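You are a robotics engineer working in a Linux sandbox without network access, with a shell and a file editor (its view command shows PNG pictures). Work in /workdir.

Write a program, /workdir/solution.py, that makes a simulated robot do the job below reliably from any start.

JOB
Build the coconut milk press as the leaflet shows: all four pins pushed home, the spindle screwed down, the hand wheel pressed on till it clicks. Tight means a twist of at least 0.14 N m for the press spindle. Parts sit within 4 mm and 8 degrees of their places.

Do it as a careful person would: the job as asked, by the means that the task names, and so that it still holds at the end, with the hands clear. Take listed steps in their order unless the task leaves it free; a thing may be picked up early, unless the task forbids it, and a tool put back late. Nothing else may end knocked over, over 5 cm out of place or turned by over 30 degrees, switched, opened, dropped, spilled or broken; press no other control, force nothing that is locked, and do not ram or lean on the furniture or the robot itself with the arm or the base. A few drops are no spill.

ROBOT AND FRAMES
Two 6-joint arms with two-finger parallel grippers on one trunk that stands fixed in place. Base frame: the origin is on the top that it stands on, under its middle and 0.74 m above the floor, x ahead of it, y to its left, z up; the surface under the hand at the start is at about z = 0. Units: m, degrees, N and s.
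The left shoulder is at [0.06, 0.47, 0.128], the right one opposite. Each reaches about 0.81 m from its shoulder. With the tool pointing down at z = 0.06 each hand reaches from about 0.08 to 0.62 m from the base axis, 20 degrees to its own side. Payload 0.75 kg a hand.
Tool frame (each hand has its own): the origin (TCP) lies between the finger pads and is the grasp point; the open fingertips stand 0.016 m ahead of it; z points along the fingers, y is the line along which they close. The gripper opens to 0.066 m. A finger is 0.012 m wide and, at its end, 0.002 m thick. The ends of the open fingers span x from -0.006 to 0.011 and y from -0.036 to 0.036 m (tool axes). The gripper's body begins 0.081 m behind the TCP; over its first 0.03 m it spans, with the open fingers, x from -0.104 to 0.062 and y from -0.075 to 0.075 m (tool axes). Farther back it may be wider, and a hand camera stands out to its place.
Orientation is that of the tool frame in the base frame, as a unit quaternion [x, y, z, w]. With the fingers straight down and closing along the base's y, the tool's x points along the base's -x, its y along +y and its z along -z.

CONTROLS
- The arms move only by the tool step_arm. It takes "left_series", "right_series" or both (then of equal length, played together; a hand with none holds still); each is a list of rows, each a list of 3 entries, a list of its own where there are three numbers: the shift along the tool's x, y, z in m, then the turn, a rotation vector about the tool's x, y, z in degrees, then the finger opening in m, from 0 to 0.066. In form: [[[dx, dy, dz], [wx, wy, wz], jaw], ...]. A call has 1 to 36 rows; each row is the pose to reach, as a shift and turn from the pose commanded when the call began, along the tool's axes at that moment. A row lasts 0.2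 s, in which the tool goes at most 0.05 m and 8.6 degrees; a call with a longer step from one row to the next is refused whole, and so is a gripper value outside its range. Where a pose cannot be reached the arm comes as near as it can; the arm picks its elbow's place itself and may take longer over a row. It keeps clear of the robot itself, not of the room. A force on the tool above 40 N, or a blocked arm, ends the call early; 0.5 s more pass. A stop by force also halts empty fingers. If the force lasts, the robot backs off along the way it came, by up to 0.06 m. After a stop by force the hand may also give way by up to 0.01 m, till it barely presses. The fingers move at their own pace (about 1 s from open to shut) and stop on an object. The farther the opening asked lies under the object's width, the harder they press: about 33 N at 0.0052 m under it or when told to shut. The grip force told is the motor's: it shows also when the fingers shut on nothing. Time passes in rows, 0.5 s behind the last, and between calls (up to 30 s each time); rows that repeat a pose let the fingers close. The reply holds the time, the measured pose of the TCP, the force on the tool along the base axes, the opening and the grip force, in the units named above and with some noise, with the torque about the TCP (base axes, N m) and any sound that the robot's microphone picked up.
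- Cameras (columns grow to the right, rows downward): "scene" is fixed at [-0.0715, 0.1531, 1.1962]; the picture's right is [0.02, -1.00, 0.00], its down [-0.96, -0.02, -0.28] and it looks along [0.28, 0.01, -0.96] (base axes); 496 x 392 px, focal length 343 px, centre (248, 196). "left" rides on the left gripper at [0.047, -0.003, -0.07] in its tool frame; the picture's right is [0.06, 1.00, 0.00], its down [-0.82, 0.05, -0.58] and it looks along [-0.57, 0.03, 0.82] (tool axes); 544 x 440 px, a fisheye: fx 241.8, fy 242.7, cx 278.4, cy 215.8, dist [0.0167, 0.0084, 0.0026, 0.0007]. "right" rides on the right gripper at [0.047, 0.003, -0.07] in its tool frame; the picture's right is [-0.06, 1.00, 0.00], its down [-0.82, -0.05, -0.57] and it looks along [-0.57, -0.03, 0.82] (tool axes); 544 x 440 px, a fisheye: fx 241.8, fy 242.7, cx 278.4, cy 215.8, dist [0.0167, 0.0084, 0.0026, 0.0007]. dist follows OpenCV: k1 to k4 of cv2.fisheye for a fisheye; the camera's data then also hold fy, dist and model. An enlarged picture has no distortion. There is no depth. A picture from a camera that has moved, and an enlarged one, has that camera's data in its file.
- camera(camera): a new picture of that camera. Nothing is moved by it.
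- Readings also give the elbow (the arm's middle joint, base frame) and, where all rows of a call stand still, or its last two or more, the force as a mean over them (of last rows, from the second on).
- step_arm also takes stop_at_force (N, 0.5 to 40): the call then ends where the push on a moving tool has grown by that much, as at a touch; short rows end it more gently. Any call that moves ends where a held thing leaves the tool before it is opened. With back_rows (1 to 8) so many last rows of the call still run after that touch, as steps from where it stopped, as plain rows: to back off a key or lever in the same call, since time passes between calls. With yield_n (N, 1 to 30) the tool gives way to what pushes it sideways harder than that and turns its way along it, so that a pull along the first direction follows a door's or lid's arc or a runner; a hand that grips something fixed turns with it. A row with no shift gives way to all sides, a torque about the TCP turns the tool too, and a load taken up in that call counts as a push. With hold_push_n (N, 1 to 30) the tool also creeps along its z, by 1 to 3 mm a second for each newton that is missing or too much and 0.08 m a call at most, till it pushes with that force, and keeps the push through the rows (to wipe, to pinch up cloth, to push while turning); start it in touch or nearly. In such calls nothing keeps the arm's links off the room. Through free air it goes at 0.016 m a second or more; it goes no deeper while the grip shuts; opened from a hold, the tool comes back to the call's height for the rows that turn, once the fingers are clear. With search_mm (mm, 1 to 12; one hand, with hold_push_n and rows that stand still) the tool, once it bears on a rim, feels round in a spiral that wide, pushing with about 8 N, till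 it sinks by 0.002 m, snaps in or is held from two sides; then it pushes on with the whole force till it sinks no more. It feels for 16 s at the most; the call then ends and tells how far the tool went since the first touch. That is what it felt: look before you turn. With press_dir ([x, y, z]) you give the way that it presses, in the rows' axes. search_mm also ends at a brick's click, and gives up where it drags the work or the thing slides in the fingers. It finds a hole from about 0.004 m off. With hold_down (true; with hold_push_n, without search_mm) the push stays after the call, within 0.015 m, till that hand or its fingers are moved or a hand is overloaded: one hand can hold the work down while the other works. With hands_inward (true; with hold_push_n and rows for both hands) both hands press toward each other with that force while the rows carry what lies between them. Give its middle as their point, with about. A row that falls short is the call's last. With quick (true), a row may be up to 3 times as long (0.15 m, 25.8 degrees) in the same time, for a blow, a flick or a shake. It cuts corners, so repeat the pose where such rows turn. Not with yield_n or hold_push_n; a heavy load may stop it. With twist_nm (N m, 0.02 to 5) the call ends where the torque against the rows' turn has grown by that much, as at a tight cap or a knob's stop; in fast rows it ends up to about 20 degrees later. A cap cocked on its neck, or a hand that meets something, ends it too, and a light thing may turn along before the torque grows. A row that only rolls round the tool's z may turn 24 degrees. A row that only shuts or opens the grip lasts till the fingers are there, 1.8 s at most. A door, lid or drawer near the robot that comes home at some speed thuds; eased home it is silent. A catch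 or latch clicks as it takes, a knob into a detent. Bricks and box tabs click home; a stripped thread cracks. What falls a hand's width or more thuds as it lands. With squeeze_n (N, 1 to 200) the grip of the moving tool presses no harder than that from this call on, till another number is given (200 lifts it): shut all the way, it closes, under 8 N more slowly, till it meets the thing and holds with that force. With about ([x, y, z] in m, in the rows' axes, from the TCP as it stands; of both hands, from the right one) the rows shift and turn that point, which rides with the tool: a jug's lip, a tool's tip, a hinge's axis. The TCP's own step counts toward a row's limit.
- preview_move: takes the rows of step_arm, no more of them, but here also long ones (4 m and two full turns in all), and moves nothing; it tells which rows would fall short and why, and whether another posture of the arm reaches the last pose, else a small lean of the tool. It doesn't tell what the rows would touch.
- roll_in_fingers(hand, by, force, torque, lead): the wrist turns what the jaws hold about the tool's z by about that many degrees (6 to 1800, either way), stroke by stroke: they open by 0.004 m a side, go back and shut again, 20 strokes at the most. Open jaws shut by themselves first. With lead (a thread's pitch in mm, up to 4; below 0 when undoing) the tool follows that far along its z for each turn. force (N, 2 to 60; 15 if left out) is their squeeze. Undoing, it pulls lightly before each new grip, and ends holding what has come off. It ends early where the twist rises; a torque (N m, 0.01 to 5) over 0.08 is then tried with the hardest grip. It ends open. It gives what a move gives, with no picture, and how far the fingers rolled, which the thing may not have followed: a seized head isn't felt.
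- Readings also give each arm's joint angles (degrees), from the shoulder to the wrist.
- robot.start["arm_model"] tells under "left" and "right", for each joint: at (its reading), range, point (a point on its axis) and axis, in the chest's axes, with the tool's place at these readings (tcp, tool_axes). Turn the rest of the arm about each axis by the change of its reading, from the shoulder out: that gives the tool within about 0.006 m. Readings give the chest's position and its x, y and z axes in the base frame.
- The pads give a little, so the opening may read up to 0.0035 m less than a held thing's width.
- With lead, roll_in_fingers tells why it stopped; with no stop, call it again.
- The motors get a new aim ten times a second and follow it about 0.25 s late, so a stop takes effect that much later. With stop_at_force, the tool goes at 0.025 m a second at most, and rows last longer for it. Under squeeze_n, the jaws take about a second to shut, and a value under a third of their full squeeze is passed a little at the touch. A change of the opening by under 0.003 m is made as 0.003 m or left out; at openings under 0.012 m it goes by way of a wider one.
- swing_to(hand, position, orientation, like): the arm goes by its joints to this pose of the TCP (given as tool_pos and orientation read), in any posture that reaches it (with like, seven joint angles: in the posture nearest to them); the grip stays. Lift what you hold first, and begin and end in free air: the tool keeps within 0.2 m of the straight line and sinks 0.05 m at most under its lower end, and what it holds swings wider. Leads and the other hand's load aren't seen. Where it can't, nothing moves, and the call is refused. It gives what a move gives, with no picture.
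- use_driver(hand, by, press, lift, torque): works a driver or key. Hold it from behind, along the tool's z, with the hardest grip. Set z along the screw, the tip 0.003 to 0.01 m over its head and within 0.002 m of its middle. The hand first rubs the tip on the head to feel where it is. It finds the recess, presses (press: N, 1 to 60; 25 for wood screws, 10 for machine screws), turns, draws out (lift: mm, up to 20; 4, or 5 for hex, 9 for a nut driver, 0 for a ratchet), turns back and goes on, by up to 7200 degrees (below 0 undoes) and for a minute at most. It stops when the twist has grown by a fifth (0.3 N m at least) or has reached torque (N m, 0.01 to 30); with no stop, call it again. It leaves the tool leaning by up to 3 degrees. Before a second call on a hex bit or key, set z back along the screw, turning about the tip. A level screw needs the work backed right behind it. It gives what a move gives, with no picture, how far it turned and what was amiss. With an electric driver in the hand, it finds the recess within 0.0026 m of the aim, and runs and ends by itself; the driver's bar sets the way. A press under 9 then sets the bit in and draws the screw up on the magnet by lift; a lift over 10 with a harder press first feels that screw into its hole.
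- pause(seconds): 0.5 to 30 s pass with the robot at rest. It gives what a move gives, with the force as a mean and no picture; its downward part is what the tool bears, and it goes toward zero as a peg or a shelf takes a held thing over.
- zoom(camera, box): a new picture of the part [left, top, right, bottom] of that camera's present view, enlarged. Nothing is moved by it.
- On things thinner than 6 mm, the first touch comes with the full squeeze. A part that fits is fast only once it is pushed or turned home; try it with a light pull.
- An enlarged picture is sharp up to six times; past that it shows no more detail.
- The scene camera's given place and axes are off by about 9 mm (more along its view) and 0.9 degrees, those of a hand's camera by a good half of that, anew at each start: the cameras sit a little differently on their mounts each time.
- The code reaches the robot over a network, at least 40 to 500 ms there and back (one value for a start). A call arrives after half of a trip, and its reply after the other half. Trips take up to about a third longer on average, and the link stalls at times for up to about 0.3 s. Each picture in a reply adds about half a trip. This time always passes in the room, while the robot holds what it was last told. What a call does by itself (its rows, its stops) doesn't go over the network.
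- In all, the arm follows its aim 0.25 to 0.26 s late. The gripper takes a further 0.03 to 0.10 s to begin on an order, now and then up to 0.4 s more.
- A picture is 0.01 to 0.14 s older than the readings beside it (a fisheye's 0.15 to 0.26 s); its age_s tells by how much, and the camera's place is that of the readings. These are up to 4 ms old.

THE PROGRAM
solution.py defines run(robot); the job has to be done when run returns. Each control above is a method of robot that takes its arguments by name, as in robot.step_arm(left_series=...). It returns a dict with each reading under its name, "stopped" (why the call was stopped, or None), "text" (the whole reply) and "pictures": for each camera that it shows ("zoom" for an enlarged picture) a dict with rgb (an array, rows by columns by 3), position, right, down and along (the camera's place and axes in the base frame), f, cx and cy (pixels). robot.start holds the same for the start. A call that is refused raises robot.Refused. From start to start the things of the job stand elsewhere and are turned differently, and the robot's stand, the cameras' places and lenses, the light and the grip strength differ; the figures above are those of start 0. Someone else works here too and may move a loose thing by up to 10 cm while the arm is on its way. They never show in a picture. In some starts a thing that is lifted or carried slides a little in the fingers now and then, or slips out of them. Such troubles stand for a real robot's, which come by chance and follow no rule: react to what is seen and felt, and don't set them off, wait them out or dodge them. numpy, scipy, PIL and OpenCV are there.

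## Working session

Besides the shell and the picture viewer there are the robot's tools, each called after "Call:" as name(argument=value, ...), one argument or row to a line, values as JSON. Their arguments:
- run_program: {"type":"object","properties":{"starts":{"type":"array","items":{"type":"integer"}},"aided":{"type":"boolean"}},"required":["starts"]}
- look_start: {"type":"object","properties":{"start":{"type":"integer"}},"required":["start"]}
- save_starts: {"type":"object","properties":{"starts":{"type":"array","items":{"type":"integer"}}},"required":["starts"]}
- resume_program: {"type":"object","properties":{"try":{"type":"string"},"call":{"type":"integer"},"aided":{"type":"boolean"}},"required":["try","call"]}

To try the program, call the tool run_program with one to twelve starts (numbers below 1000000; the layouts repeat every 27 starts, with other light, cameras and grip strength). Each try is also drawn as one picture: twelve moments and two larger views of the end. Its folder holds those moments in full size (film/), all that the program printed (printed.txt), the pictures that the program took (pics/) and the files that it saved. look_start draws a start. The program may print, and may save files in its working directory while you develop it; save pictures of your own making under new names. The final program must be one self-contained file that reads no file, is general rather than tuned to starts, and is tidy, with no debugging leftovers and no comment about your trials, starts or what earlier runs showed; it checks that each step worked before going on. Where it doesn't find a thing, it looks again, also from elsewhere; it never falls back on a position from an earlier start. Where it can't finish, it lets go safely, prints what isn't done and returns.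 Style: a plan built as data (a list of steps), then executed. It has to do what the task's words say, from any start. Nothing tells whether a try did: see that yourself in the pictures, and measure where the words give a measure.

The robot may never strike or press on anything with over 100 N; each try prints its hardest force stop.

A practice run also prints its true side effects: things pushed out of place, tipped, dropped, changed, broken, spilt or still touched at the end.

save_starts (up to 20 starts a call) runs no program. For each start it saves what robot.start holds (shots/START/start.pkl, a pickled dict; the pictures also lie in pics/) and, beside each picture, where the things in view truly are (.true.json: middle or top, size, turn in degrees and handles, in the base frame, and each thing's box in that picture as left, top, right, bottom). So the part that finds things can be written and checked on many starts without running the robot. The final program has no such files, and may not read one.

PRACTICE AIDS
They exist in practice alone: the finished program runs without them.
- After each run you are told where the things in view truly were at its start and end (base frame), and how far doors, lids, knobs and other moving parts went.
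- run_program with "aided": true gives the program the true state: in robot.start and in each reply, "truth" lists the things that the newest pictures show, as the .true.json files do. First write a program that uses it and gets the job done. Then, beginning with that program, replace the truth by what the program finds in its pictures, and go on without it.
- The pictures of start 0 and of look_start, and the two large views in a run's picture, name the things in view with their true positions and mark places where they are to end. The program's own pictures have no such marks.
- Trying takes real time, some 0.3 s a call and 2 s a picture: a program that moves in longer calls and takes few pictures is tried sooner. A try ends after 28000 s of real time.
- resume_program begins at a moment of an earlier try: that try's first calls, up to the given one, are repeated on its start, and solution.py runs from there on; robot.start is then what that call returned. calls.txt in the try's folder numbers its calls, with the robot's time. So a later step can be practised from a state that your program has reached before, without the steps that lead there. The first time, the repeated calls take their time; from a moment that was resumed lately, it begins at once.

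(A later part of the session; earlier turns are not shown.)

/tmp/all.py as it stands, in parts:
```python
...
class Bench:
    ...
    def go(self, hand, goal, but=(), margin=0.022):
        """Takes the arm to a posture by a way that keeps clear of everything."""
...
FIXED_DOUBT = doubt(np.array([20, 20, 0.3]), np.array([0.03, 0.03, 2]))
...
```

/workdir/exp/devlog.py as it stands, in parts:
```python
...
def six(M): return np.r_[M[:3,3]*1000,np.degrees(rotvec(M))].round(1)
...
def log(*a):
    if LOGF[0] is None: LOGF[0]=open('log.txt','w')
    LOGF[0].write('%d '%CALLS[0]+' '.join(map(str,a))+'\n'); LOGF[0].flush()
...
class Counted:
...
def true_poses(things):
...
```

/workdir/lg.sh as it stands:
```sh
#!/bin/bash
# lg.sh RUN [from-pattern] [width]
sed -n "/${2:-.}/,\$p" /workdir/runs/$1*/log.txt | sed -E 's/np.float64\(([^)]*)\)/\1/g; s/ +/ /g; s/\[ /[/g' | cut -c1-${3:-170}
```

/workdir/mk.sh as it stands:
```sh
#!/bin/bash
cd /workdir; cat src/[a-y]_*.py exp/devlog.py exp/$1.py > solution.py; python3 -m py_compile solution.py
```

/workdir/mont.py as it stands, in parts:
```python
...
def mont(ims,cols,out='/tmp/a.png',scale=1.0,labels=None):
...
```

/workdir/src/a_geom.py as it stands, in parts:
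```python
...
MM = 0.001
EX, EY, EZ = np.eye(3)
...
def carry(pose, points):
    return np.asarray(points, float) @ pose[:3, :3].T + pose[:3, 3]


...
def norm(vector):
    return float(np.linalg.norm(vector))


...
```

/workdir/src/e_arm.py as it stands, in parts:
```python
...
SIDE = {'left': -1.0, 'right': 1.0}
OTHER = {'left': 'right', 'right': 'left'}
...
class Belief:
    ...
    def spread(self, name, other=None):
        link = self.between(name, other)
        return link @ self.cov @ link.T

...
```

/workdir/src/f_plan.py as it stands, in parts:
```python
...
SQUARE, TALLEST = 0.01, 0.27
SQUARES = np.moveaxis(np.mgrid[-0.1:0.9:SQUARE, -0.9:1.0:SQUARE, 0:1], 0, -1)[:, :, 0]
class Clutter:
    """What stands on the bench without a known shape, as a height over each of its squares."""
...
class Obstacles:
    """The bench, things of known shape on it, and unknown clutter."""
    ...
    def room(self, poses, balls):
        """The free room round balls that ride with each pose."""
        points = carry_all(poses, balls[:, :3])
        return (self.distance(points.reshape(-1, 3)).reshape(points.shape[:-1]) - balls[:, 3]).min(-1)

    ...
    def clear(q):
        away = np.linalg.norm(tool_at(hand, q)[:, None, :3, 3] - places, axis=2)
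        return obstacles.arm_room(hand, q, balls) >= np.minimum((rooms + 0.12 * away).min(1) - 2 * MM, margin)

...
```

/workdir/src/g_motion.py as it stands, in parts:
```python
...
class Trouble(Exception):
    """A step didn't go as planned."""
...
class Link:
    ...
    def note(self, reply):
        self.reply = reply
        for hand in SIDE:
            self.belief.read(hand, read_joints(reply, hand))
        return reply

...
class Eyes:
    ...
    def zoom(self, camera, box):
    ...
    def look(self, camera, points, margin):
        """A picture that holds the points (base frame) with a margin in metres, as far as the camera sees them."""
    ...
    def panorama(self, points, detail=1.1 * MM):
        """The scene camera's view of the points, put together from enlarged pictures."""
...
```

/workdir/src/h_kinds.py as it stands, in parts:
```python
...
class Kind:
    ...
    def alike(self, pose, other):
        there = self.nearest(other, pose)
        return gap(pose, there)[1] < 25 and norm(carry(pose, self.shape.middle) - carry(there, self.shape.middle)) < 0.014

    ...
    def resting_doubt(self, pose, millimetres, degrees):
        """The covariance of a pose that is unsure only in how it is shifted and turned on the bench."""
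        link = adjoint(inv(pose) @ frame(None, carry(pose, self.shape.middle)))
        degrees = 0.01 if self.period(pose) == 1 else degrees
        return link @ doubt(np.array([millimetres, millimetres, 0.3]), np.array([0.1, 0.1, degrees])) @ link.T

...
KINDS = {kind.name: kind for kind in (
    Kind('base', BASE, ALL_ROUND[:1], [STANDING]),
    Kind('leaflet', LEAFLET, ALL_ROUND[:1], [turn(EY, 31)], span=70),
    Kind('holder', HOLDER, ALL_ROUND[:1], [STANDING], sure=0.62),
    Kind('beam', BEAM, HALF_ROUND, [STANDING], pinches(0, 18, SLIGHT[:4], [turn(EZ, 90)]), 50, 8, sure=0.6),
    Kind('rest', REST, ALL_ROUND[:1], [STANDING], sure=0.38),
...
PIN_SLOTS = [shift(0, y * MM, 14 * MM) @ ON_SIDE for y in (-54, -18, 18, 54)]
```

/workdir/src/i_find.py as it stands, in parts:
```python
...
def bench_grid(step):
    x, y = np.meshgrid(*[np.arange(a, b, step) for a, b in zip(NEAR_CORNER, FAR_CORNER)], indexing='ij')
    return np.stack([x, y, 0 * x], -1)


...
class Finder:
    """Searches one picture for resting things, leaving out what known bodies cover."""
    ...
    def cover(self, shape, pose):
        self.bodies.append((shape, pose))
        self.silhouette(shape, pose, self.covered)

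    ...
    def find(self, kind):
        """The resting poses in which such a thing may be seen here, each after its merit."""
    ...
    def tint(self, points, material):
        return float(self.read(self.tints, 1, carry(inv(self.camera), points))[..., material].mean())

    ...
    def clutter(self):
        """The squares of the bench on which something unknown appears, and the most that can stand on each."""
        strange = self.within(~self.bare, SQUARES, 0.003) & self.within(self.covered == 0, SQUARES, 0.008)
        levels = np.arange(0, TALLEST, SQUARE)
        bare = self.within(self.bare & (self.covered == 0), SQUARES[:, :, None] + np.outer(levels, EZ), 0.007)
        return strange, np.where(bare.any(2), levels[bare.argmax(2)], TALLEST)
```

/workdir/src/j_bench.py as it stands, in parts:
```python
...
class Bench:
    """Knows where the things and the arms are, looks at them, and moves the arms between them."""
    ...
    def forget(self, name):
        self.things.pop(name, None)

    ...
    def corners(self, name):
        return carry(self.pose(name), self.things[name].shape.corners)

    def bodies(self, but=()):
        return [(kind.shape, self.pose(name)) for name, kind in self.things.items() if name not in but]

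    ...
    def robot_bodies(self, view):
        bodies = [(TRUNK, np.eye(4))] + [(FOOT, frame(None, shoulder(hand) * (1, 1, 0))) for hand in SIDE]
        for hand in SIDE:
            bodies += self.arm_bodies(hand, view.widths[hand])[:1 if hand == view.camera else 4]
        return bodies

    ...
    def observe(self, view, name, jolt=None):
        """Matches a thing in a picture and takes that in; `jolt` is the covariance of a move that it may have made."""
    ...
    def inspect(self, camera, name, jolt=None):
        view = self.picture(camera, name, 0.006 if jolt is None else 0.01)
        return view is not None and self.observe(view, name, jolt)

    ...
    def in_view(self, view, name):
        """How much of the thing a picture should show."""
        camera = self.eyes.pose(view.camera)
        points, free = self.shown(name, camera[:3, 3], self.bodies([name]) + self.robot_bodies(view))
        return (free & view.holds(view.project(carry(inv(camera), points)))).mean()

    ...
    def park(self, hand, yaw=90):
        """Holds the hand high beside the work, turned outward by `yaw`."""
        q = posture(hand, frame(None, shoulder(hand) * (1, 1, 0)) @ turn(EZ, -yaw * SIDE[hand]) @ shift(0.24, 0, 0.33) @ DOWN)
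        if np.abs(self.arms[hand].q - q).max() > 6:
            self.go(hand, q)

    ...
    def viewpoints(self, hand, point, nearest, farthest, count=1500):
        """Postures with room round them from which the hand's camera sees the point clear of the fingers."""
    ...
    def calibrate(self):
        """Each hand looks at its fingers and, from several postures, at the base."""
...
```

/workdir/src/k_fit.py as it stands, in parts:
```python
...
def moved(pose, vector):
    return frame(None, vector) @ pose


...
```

```bash
cd /workdir; git -C /workdir status >/dev/null 2>&1; mv src/k_fit.py src/l_fit.py; cat > src/k_scout.py <<'E'


# ---------------------------------------------------------------- keeping track of the things

WORK_AREA = np.vstack([bench_grid(0.03).reshape(-1, 3) + height * EZ for height in (0, 0.12)])
OUTLOOKS = {'left': [(0.22, 0.56, 0), (0.52, 0.56, 0), (0.55, 0.25, 0), (0.17, 0.22, 0)],
            'right': [(0.3, -0.42, 0), (0.42, -0.15, 0), (0.18, -0.05, 0)]}
FIXED = ('base', 'leaflet', 'holder')


class Scout:
    """Finds the things on the bench, and finds them again when they have moved."""

    def __init__(self, bench):
        self.bench, self.settled, self.mistaken = bench, set(FIXED), []
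        self.wanted = [name for kind in KINDS.values() for name in kind.names]
        self.strange, self.tops = np.zeros(SQUARES.shape[:2], bool), np.full(SQUARES.shape[:2], TALLEST)

    def missing(self):
        return [name for name in self.wanted if name not in self.bench.things]

    def loose(self):
        return [name for name in self.bench.things if name not in self.settled]

    def finder(self, view):
        bench, camera = self.bench, (view.camera, 'camera')
        return Finder(view, bench.pose(camera), bench.belief.spread(camera), bench.bodies() + bench.robot_bodies(view))

    # ---- pictures of the whole bench

    def overview(self, yaw=90, detail=1.1 * MM):
        for hand in SIDE:
            self.bench.park(hand, yaw)
        return self.bench.eyes.panorama(WORK_AREA, detail)

    def outlook(self, hand, spot):
        self.bench.park(OTHER[hand])
        postures, cost = self.bench.viewpoints(hand, np.array(spot), 0.34, 0.48)
        if not len(cost):
            return None
        self.bench.go(hand, postures[cost.argmin()])
        return self.bench.eyes.look(hand, np.array([spot]), 0.25)

    def views(self):
        """The scene camera's picture, the hands' pictures, and the scene again with the arms elsewhere."""
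        yield self.overview()
        for hand, spots in OUTLOOKS.items():
            yield from filter(None, (self.outlook(hand, spot) for spot in spots))
        yield self.overview(35)
        yield self.overview(125)

    # ---- finding

    def check(self, view):
        """Forgets the loose things that the picture doesn't show where they were."""
        bench = self.bench
        for name in self.loose():
            jolt = bench.things[name].resting_doubt(bench.pose(name), 5, 6)
            if bench.in_view(view, name) > 0.65 and not (bench.observe(view, name, jolt) or bench.inspect(view.camera, name, jolt)):
                log('GONE', name)  # dev
                bench.forget(name)

    def candidates(self, finder, kind):
        """Poses that things of this kind may have, the likeliest first."""
        if kind.name == 'pin' and 'rest' in self.bench.things:
            for pose in self.bench.pose('rest') @ PIN_SLOTS:
                if finder.tint(carry(pose, np.outer([7, 10, 13], EZ) * MM) + 4 * MM * EZ, RED) > 0.25:
                    yield pose
        finds = [(merit - 0.2 * sum(other is kind and kind.alike(pose, wrong) for other, wrong in self.mistaken), pose)
                 for merit, pose in finder.find(kind)]
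        yield from (pose for _, pose in sorted(finds, key=lambda find: -find[0]))

    def search(self, finder, kind):
        """Notes those of the kind's missing things that a closer picture confirms."""
        bench, names = self.bench, [name for name in self.missing() if name in kind.names]
        for pose in self.candidates(finder, kind) if names else ():
            if Obstacles(bench.bodies(['rest']), floor=-1.0).room(pose, kind.skin) > -0.005:
                bench.note(names[0], kind, pose, kind.resting_doubt(pose, 4, 3))
                if not bench.inspect(finder.view.camera, names[0]):
                    bench.forget(names[0])
                    continue
                log('FOUND', names[0], six(bench.pose(names[0])))  # dev
                finder.cover(kind.shape, bench.pose(names.pop(0)))
                if not names:
                    return

    def survey(self, least=1):
        """Looks from one place after another, at least so many, till nothing is missing."""
        finders = []
        for view in self.views():
            self.check(view)
            finders.append(self.finder(view))
            for kind in KINDS.values():
                self.search(finders[-1], kind)
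            if len(finders) >= least and not self.missing():
                break
        self.wanted = [name for name in self.wanted if name in self.bench.things or KINDS[name.split()[0]].grasps is not None]
        self.chart(finders, least > 1)

    def review(self):
        """Makes sure that the loose things still lie where they did."""
        if self.loose():
            self.check(self.bench.eyes.panorama(np.vstack([self.bench.corners(name) for name in self.loose()])))
        if self.missing():
            self.survey()

    # ---- the unknown things and the wall

    def chart(self, finders, first):
        for finder in finders:
            for body in self.bench.bodies():
                finder.cover(*body)
            strange, tops = finder.clutter()
            self.strange, self.tops = self.strange | (strange & first), np.minimum(self.tops, tops)
        self.strange &= SQUARES[..., 0] > 0.02
        for name in self.bench.things:
            skin = carry(self.bench.pose(name), self.bench.things[name].skin[:, :3])
            self.strange &= cKDTree(skin[:, :2]).query(SQUARES[..., :2])[0] > 0.014
        self.bench.clutter = self.walled(self.strange * self.tops, self.tops)
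        charted(self, finders)  # dev

    def walled(self, heights, tops):
        """The clutter of these heights, with a wall behind the last bare row of the bench."""
        last = max(np.flatnonzero((tops == 0).sum(1) > 10), default=len(tops))
        return Clutter(np.where(np.arange(len(tops))[:, None] > last + 2, 1.0, heights))

    def begin(self):
        """Finds the base, learns the robot's errors from it, and surveys the bench."""
        bench = self.bench
        for yaw in (90, 35, 125):
            finder = self.finder(self.overview(yaw, 2.2 * MM))
            for _, pose in sorted(finder.find(KINDS['base']), key=lambda find: -find[0])[:1]:
                bench.clutter = self.walled(UNSURVEYED, finder.clutter()[1])
                bench.things.clear()
                bench.note('base', KINDS['base'], pose, FIXED_DOUBT)
                bench.calibrate()
                return self.survey(1 + sum(map(len, OUTLOOKS.values())))
        raise Trouble('the base is not to be seen')
E
cat >> exp/devlog.py <<'E'
def charted(scout,finders):
    h=scout.bench.clutter.heights; im=cv2.applyColorMap(np.clip(h/0.3*255,0,255).astype(np.uint8),cv2.COLORMAP_JET); im[h==0]=40; im[(h==0)&(scout.tops>0)]=90
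    im=cv2.resize(im,None,fx=5,fy=5,interpolation=cv2.INTER_NEAREST)
    for n,k in scout.bench.things.items():
        for p in carry(scout.bench.pose(n),k.skin[:,:3]): cv2.circle(im,tuple(((p[:2]-SQUARES[0,0,:2])/SQUARE*5+2)[::-1].astype(int)),1,(255,255,255),-1)
    cv2.imwrite('chart%d.png'%CALLS[0],im[::-1,::-1])
    for i,f in enumerate(finders):
        o=f.view.rgb[:,:,::-1].copy(); o[(f.covered>0)&(cv2.erode(f.covered,np.ones((3,3)))==0)]=(0,0,255); cv2.imwrite('view%d_%d.jpg'%(CALLS[0],i),o)
def truth_all(bench):
    T=true_poses(bench.link.robot.truth or [])
    log('ERR',' '.join('%s:%.0f'%(n.replace(' ',''),1000*min([norm((carry(P,k.shape.middle)-carry(bench.pose(n),k.shape.middle))[:2]) for kk,P in T if kk==k.name]+[0.999])) for n,k in bench.things.items()))
E
cat > exp/s2.py <<'E'


def run(robot):
    robot=Counted(robot)
    bench=Bench(robot); scout=Scout(bench)
    scout.begin(); log('missing',scout.missing())
    bench.eyes.zoom('scene',[0,0,496,392]); truth_all(bench); log('cpu',time.process_time())
E
./mk.sh s2
```

```text
(no output)
```

Call:
run_program(
  starts=[0,4,7,15,18,10],
  aided=true,
)

```text
start 0: the program ran to its end; ended at 266 s after 88 calls; force stops 0; side effects: none; picture: runs/028_start0/film.png
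truly, at the start (base frame, m): steel cup middle [0.164, 0.137, 0.017], turned 15.0 degrees; spouted drip pan middle [0.347, -0.009, 0.011], turned -46.0 degrees; drain disc middle [0.403, -0.174, 0.015], turned 22.0 degrees; perforated sleeve middle [0.179, -0.164, 0.029], turned -28.0 degrees; wooden plunger middle [0.586, 0.549, 0.035], turned 103.0 degrees; pine upright middle [0.566, 0.434, 0.086], turned -36.0 degrees; pine upright middle [0.348, 0.638, 0.086], turned 127.0 degrees; cross beam middle [0.415, 0.362, 0.016], turned -4.0 degrees; cross pin middle [0.211, 0.566, 0.014], turned -69.0 degrees; cross pin middle [0.224, 0.532, 0.014], turned -69.0 degrees; cross pin middle [0.237, 0.499, 0.014], turned -69.0 degrees; cross pin middle [0.25, 0.465, 0.014], turned -69.0 degrees; press spindle middle [0.162, 0.287, 0.013], turned 162.0 degrees; hand wheel middle [0.396, 0.568, 0.015], turned -165.0 degrees; steel spindle middle [0.385, -0.445, 0.085], turned -90.0 degrees; toothed fin middle [0.253, -0.464, 0.032], turned 180.0 degrees
truly, at the end (base frame, m): steel cup middle [0.164, 0.137, 0.017], turned 15.0 degrees; spouted drip pan middle [0.347, -0.009, 0.011], turned -46.0 degrees; drain disc middle [0.403, -0.174, 0.015], turned 22.0 degrees; perforated sleeve middle [0.179, -0.164, 0.029], turned -28.0 degrees; wooden plunger middle [0.586, 0.549, 0.035], turned 103.0 degrees; pine upright middle [0.566, 0.434, 0.086], turned -36.0 degrees; pine upright middle [0.348, 0.638, 0.086], turned 127.0 degrees; cross beam middle [0.415, 0.362, 0.016], turned -4.0 degrees; cross pin middle [0.211, 0.566, 0.014], turned -69.0 degrees; cross pin middle [0.224, 0.532, 0.014], turned -69.0 degrees; cross pin middle [0.237, 0.499, 0.014], turned -69.0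 degrees; cross pin middle [0.25, 0.465, 0.014], turned -69.0 degrees; press spindle middle [0.162, 0.287, 0.013], turned 162.0 degrees; hand wheel middle [0.396, 0.568, 0.015], turned -165.0 degrees; toothed fin middle [0.253, -0.312, 0.032], turned -180.0 degrees; toothed fin middle [0.253, -0.35, 0.032], turned 180.0 degrees
truly, parts that move: brown mailer right inner wall turns from 90 (shut) to 0 (open) degrees: 0 at the start, 0 to 0 on the way, 0 at the end; brown mailer right wall top turns from 90 (shut) to 0 (open) degrees: 0 at the start, 0 to 0 on the way, 0 at the end

start 4: the program ran to its end; ended at 271 s after 90 calls; force stops 0; side effects: none; picture: runs/028_start4/film.png
truly, at the start (base frame, m): steel cup middle [0.163, 0.075, 0.017], turned 40.0 degrees; spouted drip pan middle [0.439, -0.105, 0.011], turned -149.0 degrees; drain disc middle [0.262, -0.101, 0.015], turned 99.0 degrees; perforated sleeve middle [0.337, -0.262, 0.029], turned 50.0 degrees; wooden plunger middle [0.673, 0.17, 0.035], turned 96.0 degrees; pine upright middle [0.137, 0.205, 0.086], turned -118.0 degrees; pine upright middle [0.219, 0.185, 0.086], turned -58.0 degrees; cross beam middle [0.337, 0.281, 0.016], turned -1.0 degrees; cross pin middle [0.247, 0.471, 0.014], turned -102.0 degrees; cross pin middle [0.239, 0.436, 0.014], turned -102.0 degrees; cross pin middle [0.232, 0.401, 0.014], turned -102.0 degrees; cross pin middle [0.225, 0.365, 0.014], turned -102.0 degrees; press spindle middle [0.507, 0.105, 0.013], turned -76.0 degrees; hand wheel middle [0.417, 0.436, 0.015], turned -107.0 degrees; upright holder middle [0.42, 0.355, 0.014], turned -90.0 degrees; pin rest middle [0.235, 0.418, 0.01], turned -102.0 degrees
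truly, at the end (base frame, m): steel cup middle [0.163, 0.075, 0.017], turned 40.0 degrees; spouted drip pan middle [0.439, -0.105, 0.011], turned -149.0 degrees; drain disc middle [0.262, -0.101, 0.015], turned 99.0 degrees; perforated sleeve middle [0.337, -0.262, 0.029], turned 50.0 degrees; wooden plunger middle [0.673, 0.17, 0.035], turned 96.0 degrees; pine upright middle [0.137, 0.205, 0.086], turned -118.0 degrees; pine upright middle [0.219, 0.185, 0.086], turned -58.0 degrees; cross beam middle [0.337, 0.281, 0.016], turned -1.0 degrees; cross pin middle [0.247, 0.471, 0.014], turned -102.0 degrees; cross pin middle [0.239, 0.436, 0.014], turned -102.0 degrees; cross pin middle [0.232, 0.401, 0.014], turned -102.0 degrees; cross pin middle [0.225, 0.365, 0.014], turned -102.0 degrees; press spindle middle [0.507, 0.105, 0.013], turned -76.0 degrees; hand wheel middle [0.417, 0.436, 0.015], turned -107.0 degrees; brown mailer right inner wall middle [0.103, 0.698, 0.002], turned to 0.0 degrees (shut 90.0, open 0.0); brown mailer right wall top middle [0.103, 0.73, 0.002], turned to 0.0 degrees (shut 90.0, open 0.0)
truly, parts that move: brown mailer right wall top turns from 90 (shut) to 0 (open) degrees: 0 at the start, 0 to 0 on the way, 0 at the end; brown mailer right inner wall turns from 90 (shut) to 0 (open) degrees: 0 at the start, 0 to 0 on the way, 0 at the end; brown mailer right lid wing turns from 90 (shut) to 0 (open) degrees: 0 at the start, 0 to 0 on the way, 0 at the end

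start 7: the program ran to its end; ended at 285 s after 91 calls; force stops 0; side effects: none; picture: runs/028_start7/film.png
truly, at the start (base frame, m): steel cup middle [0.212, 0.11, 0.017], turned -75.0 degrees; spouted drip pan middle [0.437, -0.129, 0.011], turned 104.0 degrees; drain disc middle [0.416, -0.272, 0.015], turned 66.0 degrees; perforated sleeve middle [0.221, -0.182, 0.029], turned -35.0 degrees; wooden plunger middle [0.579, 0.193, 0.035], turned -92.0 degrees; pine upright middle [0.352, 0.545, 0.086], turned -54.0 degrees; pine upright middle [0.342, 0.423, 0.086], turned -128.0 degrees; cross beam middle [0.264, 0.266, 0.016], turned -3.0 degrees; cross pin middle [0.24, 0.466, 0.014], turned -86.0 degrees; cross pin middle [0.242, 0.43, 0.014], turned -86.0 degrees; cross pin middle [0.245, 0.394, 0.014], turned -86.0 degrees; cross pin middle [0.247, 0.358, 0.014], turned -86.0 degrees; press spindle middle [0.481, 0.059, 0.013], turned 176.0 degrees; hand wheel middle [0.459, 0.471, 0.015], turned -92.0 degrees; upright holder middle [0.42, 0.355, 0.014], turned -90.0 degrees; pin rest middle [0.242, 0.412, 0.01], turned -86.0 degrees
truly, at the end (base frame, m): steel cup middle [0.212, 0.11, 0.017], turned -75.0 degrees; spouted drip pan middle [0.437, -0.129, 0.011], turned 104.0 degrees; drain disc middle [0.416, -0.272, 0.015], turned 66.0 degrees; perforated sleeve middle [0.221, -0.182, 0.029], turned -35.0 degrees; wooden plunger middle [0.579, 0.193, 0.035], turned -92.0 degrees; pine upright middle [0.352, 0.545, 0.086], turned -54.0 degrees; pine upright middle [0.342, 0.423, 0.086], turned -128.0 degrees; cross beam middle [0.264, 0.266, 0.016], turned -3.0 degrees; cross pin middle [0.24, 0.466, 0.014], turned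 -86.0 degrees; cross pin middle [0.242, 0.43, 0.014], turned -86.0 degrees; cross pin middle [0.245, 0.394, 0.014], turned -86.0 degrees; cross pin middle [0.247, 0.358, 0.014], turned -86.0 degrees; press spindle middle [0.481, 0.059, 0.013], turned 176.0 degrees; hand wheel middle [0.459, 0.471, 0.015], turned -92.0 degrees; brown mailer right wall top middle [0.103, 0.73, 0.002], turned to 0.0 degrees (shut 90.0, open 0.0); brown mailer right inner wall middle [0.103, 0.698, 0.002], turned to 0.0 degrees (shut 90.0, open 0.0)
truly, parts that move: brown mailer right inner wall turns from 90 (shut) to 0 (open) degrees: 0 at the start, 0 to 0 on the way, 0 at the end; brown mailer right wall top turns from 90 (shut) to 0 (open) degrees: 0 at the start, 0 to 0 on the way, 0 at the end; brown mailer right back ear turns from 90 (shut) to 0 (open) degrees: 0 at the start, 0 to 0 on the way, 0 at the end

start 15: the program ran to its end; ended at 238 s after 90 calls; force stops 0; side effects: none; picture: runs/028_start15/film.png
truly, at the start (base frame, m): steel cup middle [0.164, -0.057, 0.017], turned 113.0 degrees; spouted drip pan middle [0.571, 0.187, 0.011], turned 90.0 degrees; drain disc middle [0.325, -0.189, 0.015], turned 119.0 degrees; perforated sleeve middle [0.169, 0.09, 0.029], turned -88.0 degrees; wooden plunger middle [0.16, 0.208, 0.035], turned -177.0 degrees; pine upright middle [0.03, 0.252, 0.015], turned -138.0 degrees; pine upright middle [0.104, 0.32, 0.086], turned 115.0 degrees; cross beam middle [0.504, 0.545, 0.016], turned -172.0 degrees; cross pin middle [0.266, 0.469, 0.014], turned -90.0 degrees; cross pin middle [0.266, 0.433, 0.014], turned -90.0 degrees; cross pin middle [0.266, 0.397, 0.014], turned -90.0 degrees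; cross pin middle [0.265, 0.361, 0.014], turned -90.0 degrees; press spindle middle [0.615, 0.296, 0.013], turned -60.0 degrees; hand wheel middle [0.558, 0.405, 0.015], turned 168.0 degrees; steel spindle middle [0.385, -0.545, 0.085], turned -90.0 degrees; brass back plate middle [0.435, -0.395, 0.02], turned 0.0 degrees
truly, at the end (base frame, m): steel cup middle [0.164, -0.057, 0.017], turned 113.0 degrees; spouted drip pan middle [0.571, 0.187, 0.011], turned 90.0 degrees; drain disc middle [0.325, -0.189, 0.015], turned 119.0 degrees; perforated sleeve middle [0.169, 0.09, 0.029], turned -88.0 degrees; wooden plunger middle [0.16, 0.208, 0.035], turned -177.0 degrees; pine upright middle [0.03, 0.252, 0.015], turned -138.0 degrees; pine upright middle [0.104, 0.32, 0.086], turned 115.0 degrees; cross beam middle [0.504, 0.545, 0.016], turned -172.0 degrees; cross pin middle [0.266, 0.469, 0.014], turned -90.0 degrees; cross pin middle [0.266, 0.433, 0.014], turned -90.0 degrees; cross pin middle [0.266, 0.397, 0.014], turned -90.0 degrees; cross pin middle [0.265, 0.361, 0.014], turned -90.0 degrees; press spindle middle [0.615, 0.296, 0.013], turned -60.0 degrees; hand wheel middle [0.558, 0.405, 0.015], turned 168.0 degrees; brown mailer right inner wall middle [0.103, 0.698, 0.002], turned to 0.0 degrees (shut 90.0, open 0.0); brown mailer right wall top middle [0.103, 0.73, 0.002], turned to 0.0 degrees (shut 90.0, open 0.0)
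truly, parts that move: brown mailer right inner wall turns from 90 (shut) to 0 (open) degrees: 0 at the start, 0 to 0 on the way, 0 at the end; brown mailer right wall top turns from 90 (shut) to 0 (open) degrees: 0 at the start, 0 to 0 on the way, 0 at the end

start 18: the program ran to its end; ended at 269 s after 94 calls; force stops 0; side effects: none; picture: runs/028_start18/film.png
truly, at the start (base frame, m): steel cup middle [0.18, 0.152, 0.017], turned 155.0 degrees; spouted drip pan middle [0.376, -0.114, 0.011], turned 9.0 degrees; drain disc middle [0.131, -0.105, 0.015], turned -115.0 degrees; perforated sleeve middle [0.221, -0.236, 0.029], turned -30.0 degrees; wooden plunger middle [0.583, 0.292, 0.035], turned -133.0 degrees; pine upright middle [0.256, 0.186, 0.086], turned -173.0 degrees; pine upright middle [0.158, 0.294, 0.086], turned 19.0 degrees; cross beam middle [0.401, 0.255, 0.016], turned 0.0 degrees; cross pin middle [0.263, 0.456, 0.014], turned -93.0 degrees; cross pin middle [0.261, 0.42, 0.014], turned -93.0 degrees; cross pin middle [0.259, 0.385, 0.014], turned -93.0 degrees; cross pin middle [0.258, 0.349, 0.014], turned -93.0 degrees; press spindle middle [0.364, 0.488, 0.013], turned -91.0 degrees; hand wheel middle [0.648, 0.4, 0.015], turned 105.0 degrees; steel spindle middle [0.385, -0.545, 0.085], turned -90.0 degrees; brass back plate middle [0.435, -0.395, 0.02], turned 0.0 degrees
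truly, at the end (base frame, m): steel cup middle [0.18, 0.152, 0.017], turned 155.0 degrees; spouted drip pan middle [0.376, -0.114, 0.011], turned 9.0 degrees; drain disc middle [0.131, -0.105, 0.015], turned -115.0 degrees; perforated sleeve middle [0.221, -0.236, 0.029], turned -30.0 degrees; wooden plunger middle [0.583, 0.292, 0.035], turned -133.0 degrees; pine upright middle [0.256, 0.186, 0.086], turned -173.0 degrees; pine upright middle [0.158, 0.294, 0.086], turned 19.0 degrees; cross beam middle [0.401, 0.255, 0.016], turned 0.0 degrees; cross pin middle [0.263, 0.456, 0.014], turned -93.0 degrees; cross pin middle [0.261, 0.42, 0.014], turned -93.0 degrees; cross pin middle [0.259, 0.385, 0.014], turned -93.0 degrees; cross pin middle [0.258, 0.349, 0.014], turned -93.0 degrees; press spindle middle [0.364, 0.488, 0.013], turned -91.0 degrees; hand wheel middle [0.648, 0.4, 0.015], turned 105.0 degrees; brown mailer right inner wall middle [0.103, 0.698, 0.002], turned to 0.0 degrees (shut 90.0, open 0.0); brown mailer right wall top middle [0.103, 0.73, 0.002], turned to 0.0 degrees (shut 90.0, open 0.0)
truly, parts that move: brown mailer right inner wall turns from 90 (shut) to 0 (open) degrees: 0 at the start, 0 to 0 on the way, 0 at the end; brown mailer right wall top turns from 90 (shut) to 0 (open) degrees: 0 at the start, 0 to 0 on the way, 0 at the end; brown mailer right lid wing turns from 90 (shut) to 0 (open) degrees: 0 at the start, 0 to 0 on the way, 0 at the end

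start 10: the program ran to its end; ended at 283 s after 89 calls; force stops 0; side effects: none; picture: runs/028_start10/film.png
truly, at the start (base frame, m): steel cup middle [0.443, -0.125, 0.017], turned 56.0 degrees; spouted drip pan middle [0.18, 0.092, 0.011], turned 166.0 degrees; drain disc middle [0.194, -0.065, 0.015], turned -161.0 degrees; perforated sleeve middle [0.169, -0.231, 0.029], turned -114.0 degrees; wooden plunger middle [0.186, 0.277, 0.035], turned -154.0 degrees; pine upright middle [0.398, 0.42, 0.086], turned 117.0 degrees; pine upright middle [0.299, 0.242, 0.086], turned -174.0 degrees; cross beam middle [0.532, 0.19, 0.016], turned 100.0 degrees; cross pin middle [0.221, 0.474, 0.014], turned -85.0 degrees; cross pin middle [0.224, 0.438, 0.014], turned -85.0 degrees; cross pin middle [0.227, 0.402, 0.014], turned -85.0 degrees; cross pin middle [0.23, 0.366, 0.014], turned -85.0 degrees; press spindle middle [0.34, 0.556, 0.013], turned -13.0 degrees; hand wheel middle [0.497, 0.502, 0.015], turned 106.0 degrees; steel spindle middle [0.385, -0.545, 0.085], turned -90.0 degrees; brass back plate middle [0.435, -0.395, 0.02], turned 0.0 degrees
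truly, at the end (base frame, m): steel cup middle [0.443, -0.125, 0.017], turned 56.0 degrees; spouted drip pan middle [0.18, 0.092, 0.011], turned 166.0 degrees; drain disc middle [0.194, -0.065, 0.015], turned -161.0 degrees; perforated sleeve middle [0.169, -0.231, 0.029], turned -114.0 degrees; wooden plunger middle [0.186, 0.277, 0.035], turned -154.0 degrees; pine upright middle [0.398, 0.42, 0.086], turned 117.0 degrees; pine upright middle [0.299, 0.242, 0.086], turned -174.0 degrees; cross beam middle [0.532, 0.19, 0.016], turned 100.0 degrees; cross pin middle [0.221, 0.474, 0.014], turned -85.0 degrees; cross pin middle [0.224, 0.438, 0.014], turned -85.0 degrees; cross pin middle [0.227, 0.402, 0.014], turned -85.0 degrees; cross pin middle [0.23, 0.366, 0.014], turned -85.0 degrees; press spindle middle [0.34, 0.556, 0.013], turned -13.0 degrees; hand wheel middle [0.497, 0.502, 0.015], turned 106.0 degrees; brown mailer right inner wall middle [0.103, 0.698, 0.002], turned to 0.0 degrees (shut 90.0, open 0.0); brown mailer right wall top middle [0.103, 0.73, 0.002], turned to 0.0 degrees (shut 90.0, open 0.0)
truly, parts that move: brown mailer right inner wall turns from 90 (shut) to 0 (open) degrees: 0 at the start, 0 to 0 on the way, 0 at the end; brown mailer right wall top turns from 90 (shut) to 0 (open) degrees: 0 at the start, 0 to 0 on the way, 0 at the end
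```

```bash
cd /workdir; for s in 0 4 7 15 18 10; do echo "== $s"; ./lg.sh 028_start$s/ 2>/dev/null | head -0; grep -h "ERR\|GONE\|missing\|BAD\|cpu" runs/028_start$s/log.txt | sed -E 's/ +/ /g' | cut -c1-200; done; python3 - <<'E'
import sys,glob,cv2
sys.path.insert(0,'/workdir'); import mont
mont.mont([cv2.imread(glob.glob(f'/workdir/runs/028_start{s}/chart*.png')[0]) for s in (0,4,7,15,18,10)],2,scale=0.8)
E
```

```text
== 0
87 missing []
88 ERR base:999 leaflet:999 holder:999 beam:4 rest:999 pin1:5 pin2:5 upright1:5 upright2:6 pan:1 disc:0 plunger:7 wheel:6 sleeve:1 cup:2 spindle:4 pin3:4 pin4:5
88 cpu 48.503797569
== 4
89 missing []
90 ERR base:999 leaflet:999 holder:999 beam:8 rest:999 pin1:8 pin2:9 pin3:10 pin4:10 upright1:5 pan:7 disc:4 plunger:11 wheel:10 sleeve:6 cup:4 spindle:7 upright2:5
90 cpu 52.616208684
== 7
90 missing []
91 ERR base:999 leaflet:999 holder:999 beam:5 rest:999 pin1:8 pin2:7 pin3:6 pin4:7 upright1:6 upright2:6 pan:4 plunger:5 wheel:6 cup:4 spindle:5 sleeve:4 disc:3
91 cpu 50.684380438
== 15
89 missing []
90 ERR base:999 leaflet:999 holder:999 beam:4 rest:999 pin1:7 pin2:6 pin3:6 pin4:4 upright1:4 upright2:4 pan:6 disc:7 plunger:5 wheel:4 sleeve:6 cup:5 spindle:8
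90 cpu 47.501228508
== 18
93 missing []
94 ERR base:999 leaflet:999 holder:999 beam:2 rest:999 pin1:2 pin2:2 pin3:4 pin4:4 upright1:1 pan:4 disc:3 plunger:5 wheel:5 sleeve:4 cup:1 spindle:7 upright2:0
94 cpu 51.313778262
== 10
88 missing []
89 ERR base:999 leaflet:999 holder:999 beam:3 rest:999 pin1:2 pin2:2 pin3:3 pin4:2 upright1:2 upright2:2 disc:1 plunger:2 wheel:3 sleeve:2 cup:1 spindle:3 pan:2
89 cpu 51.083812534
```

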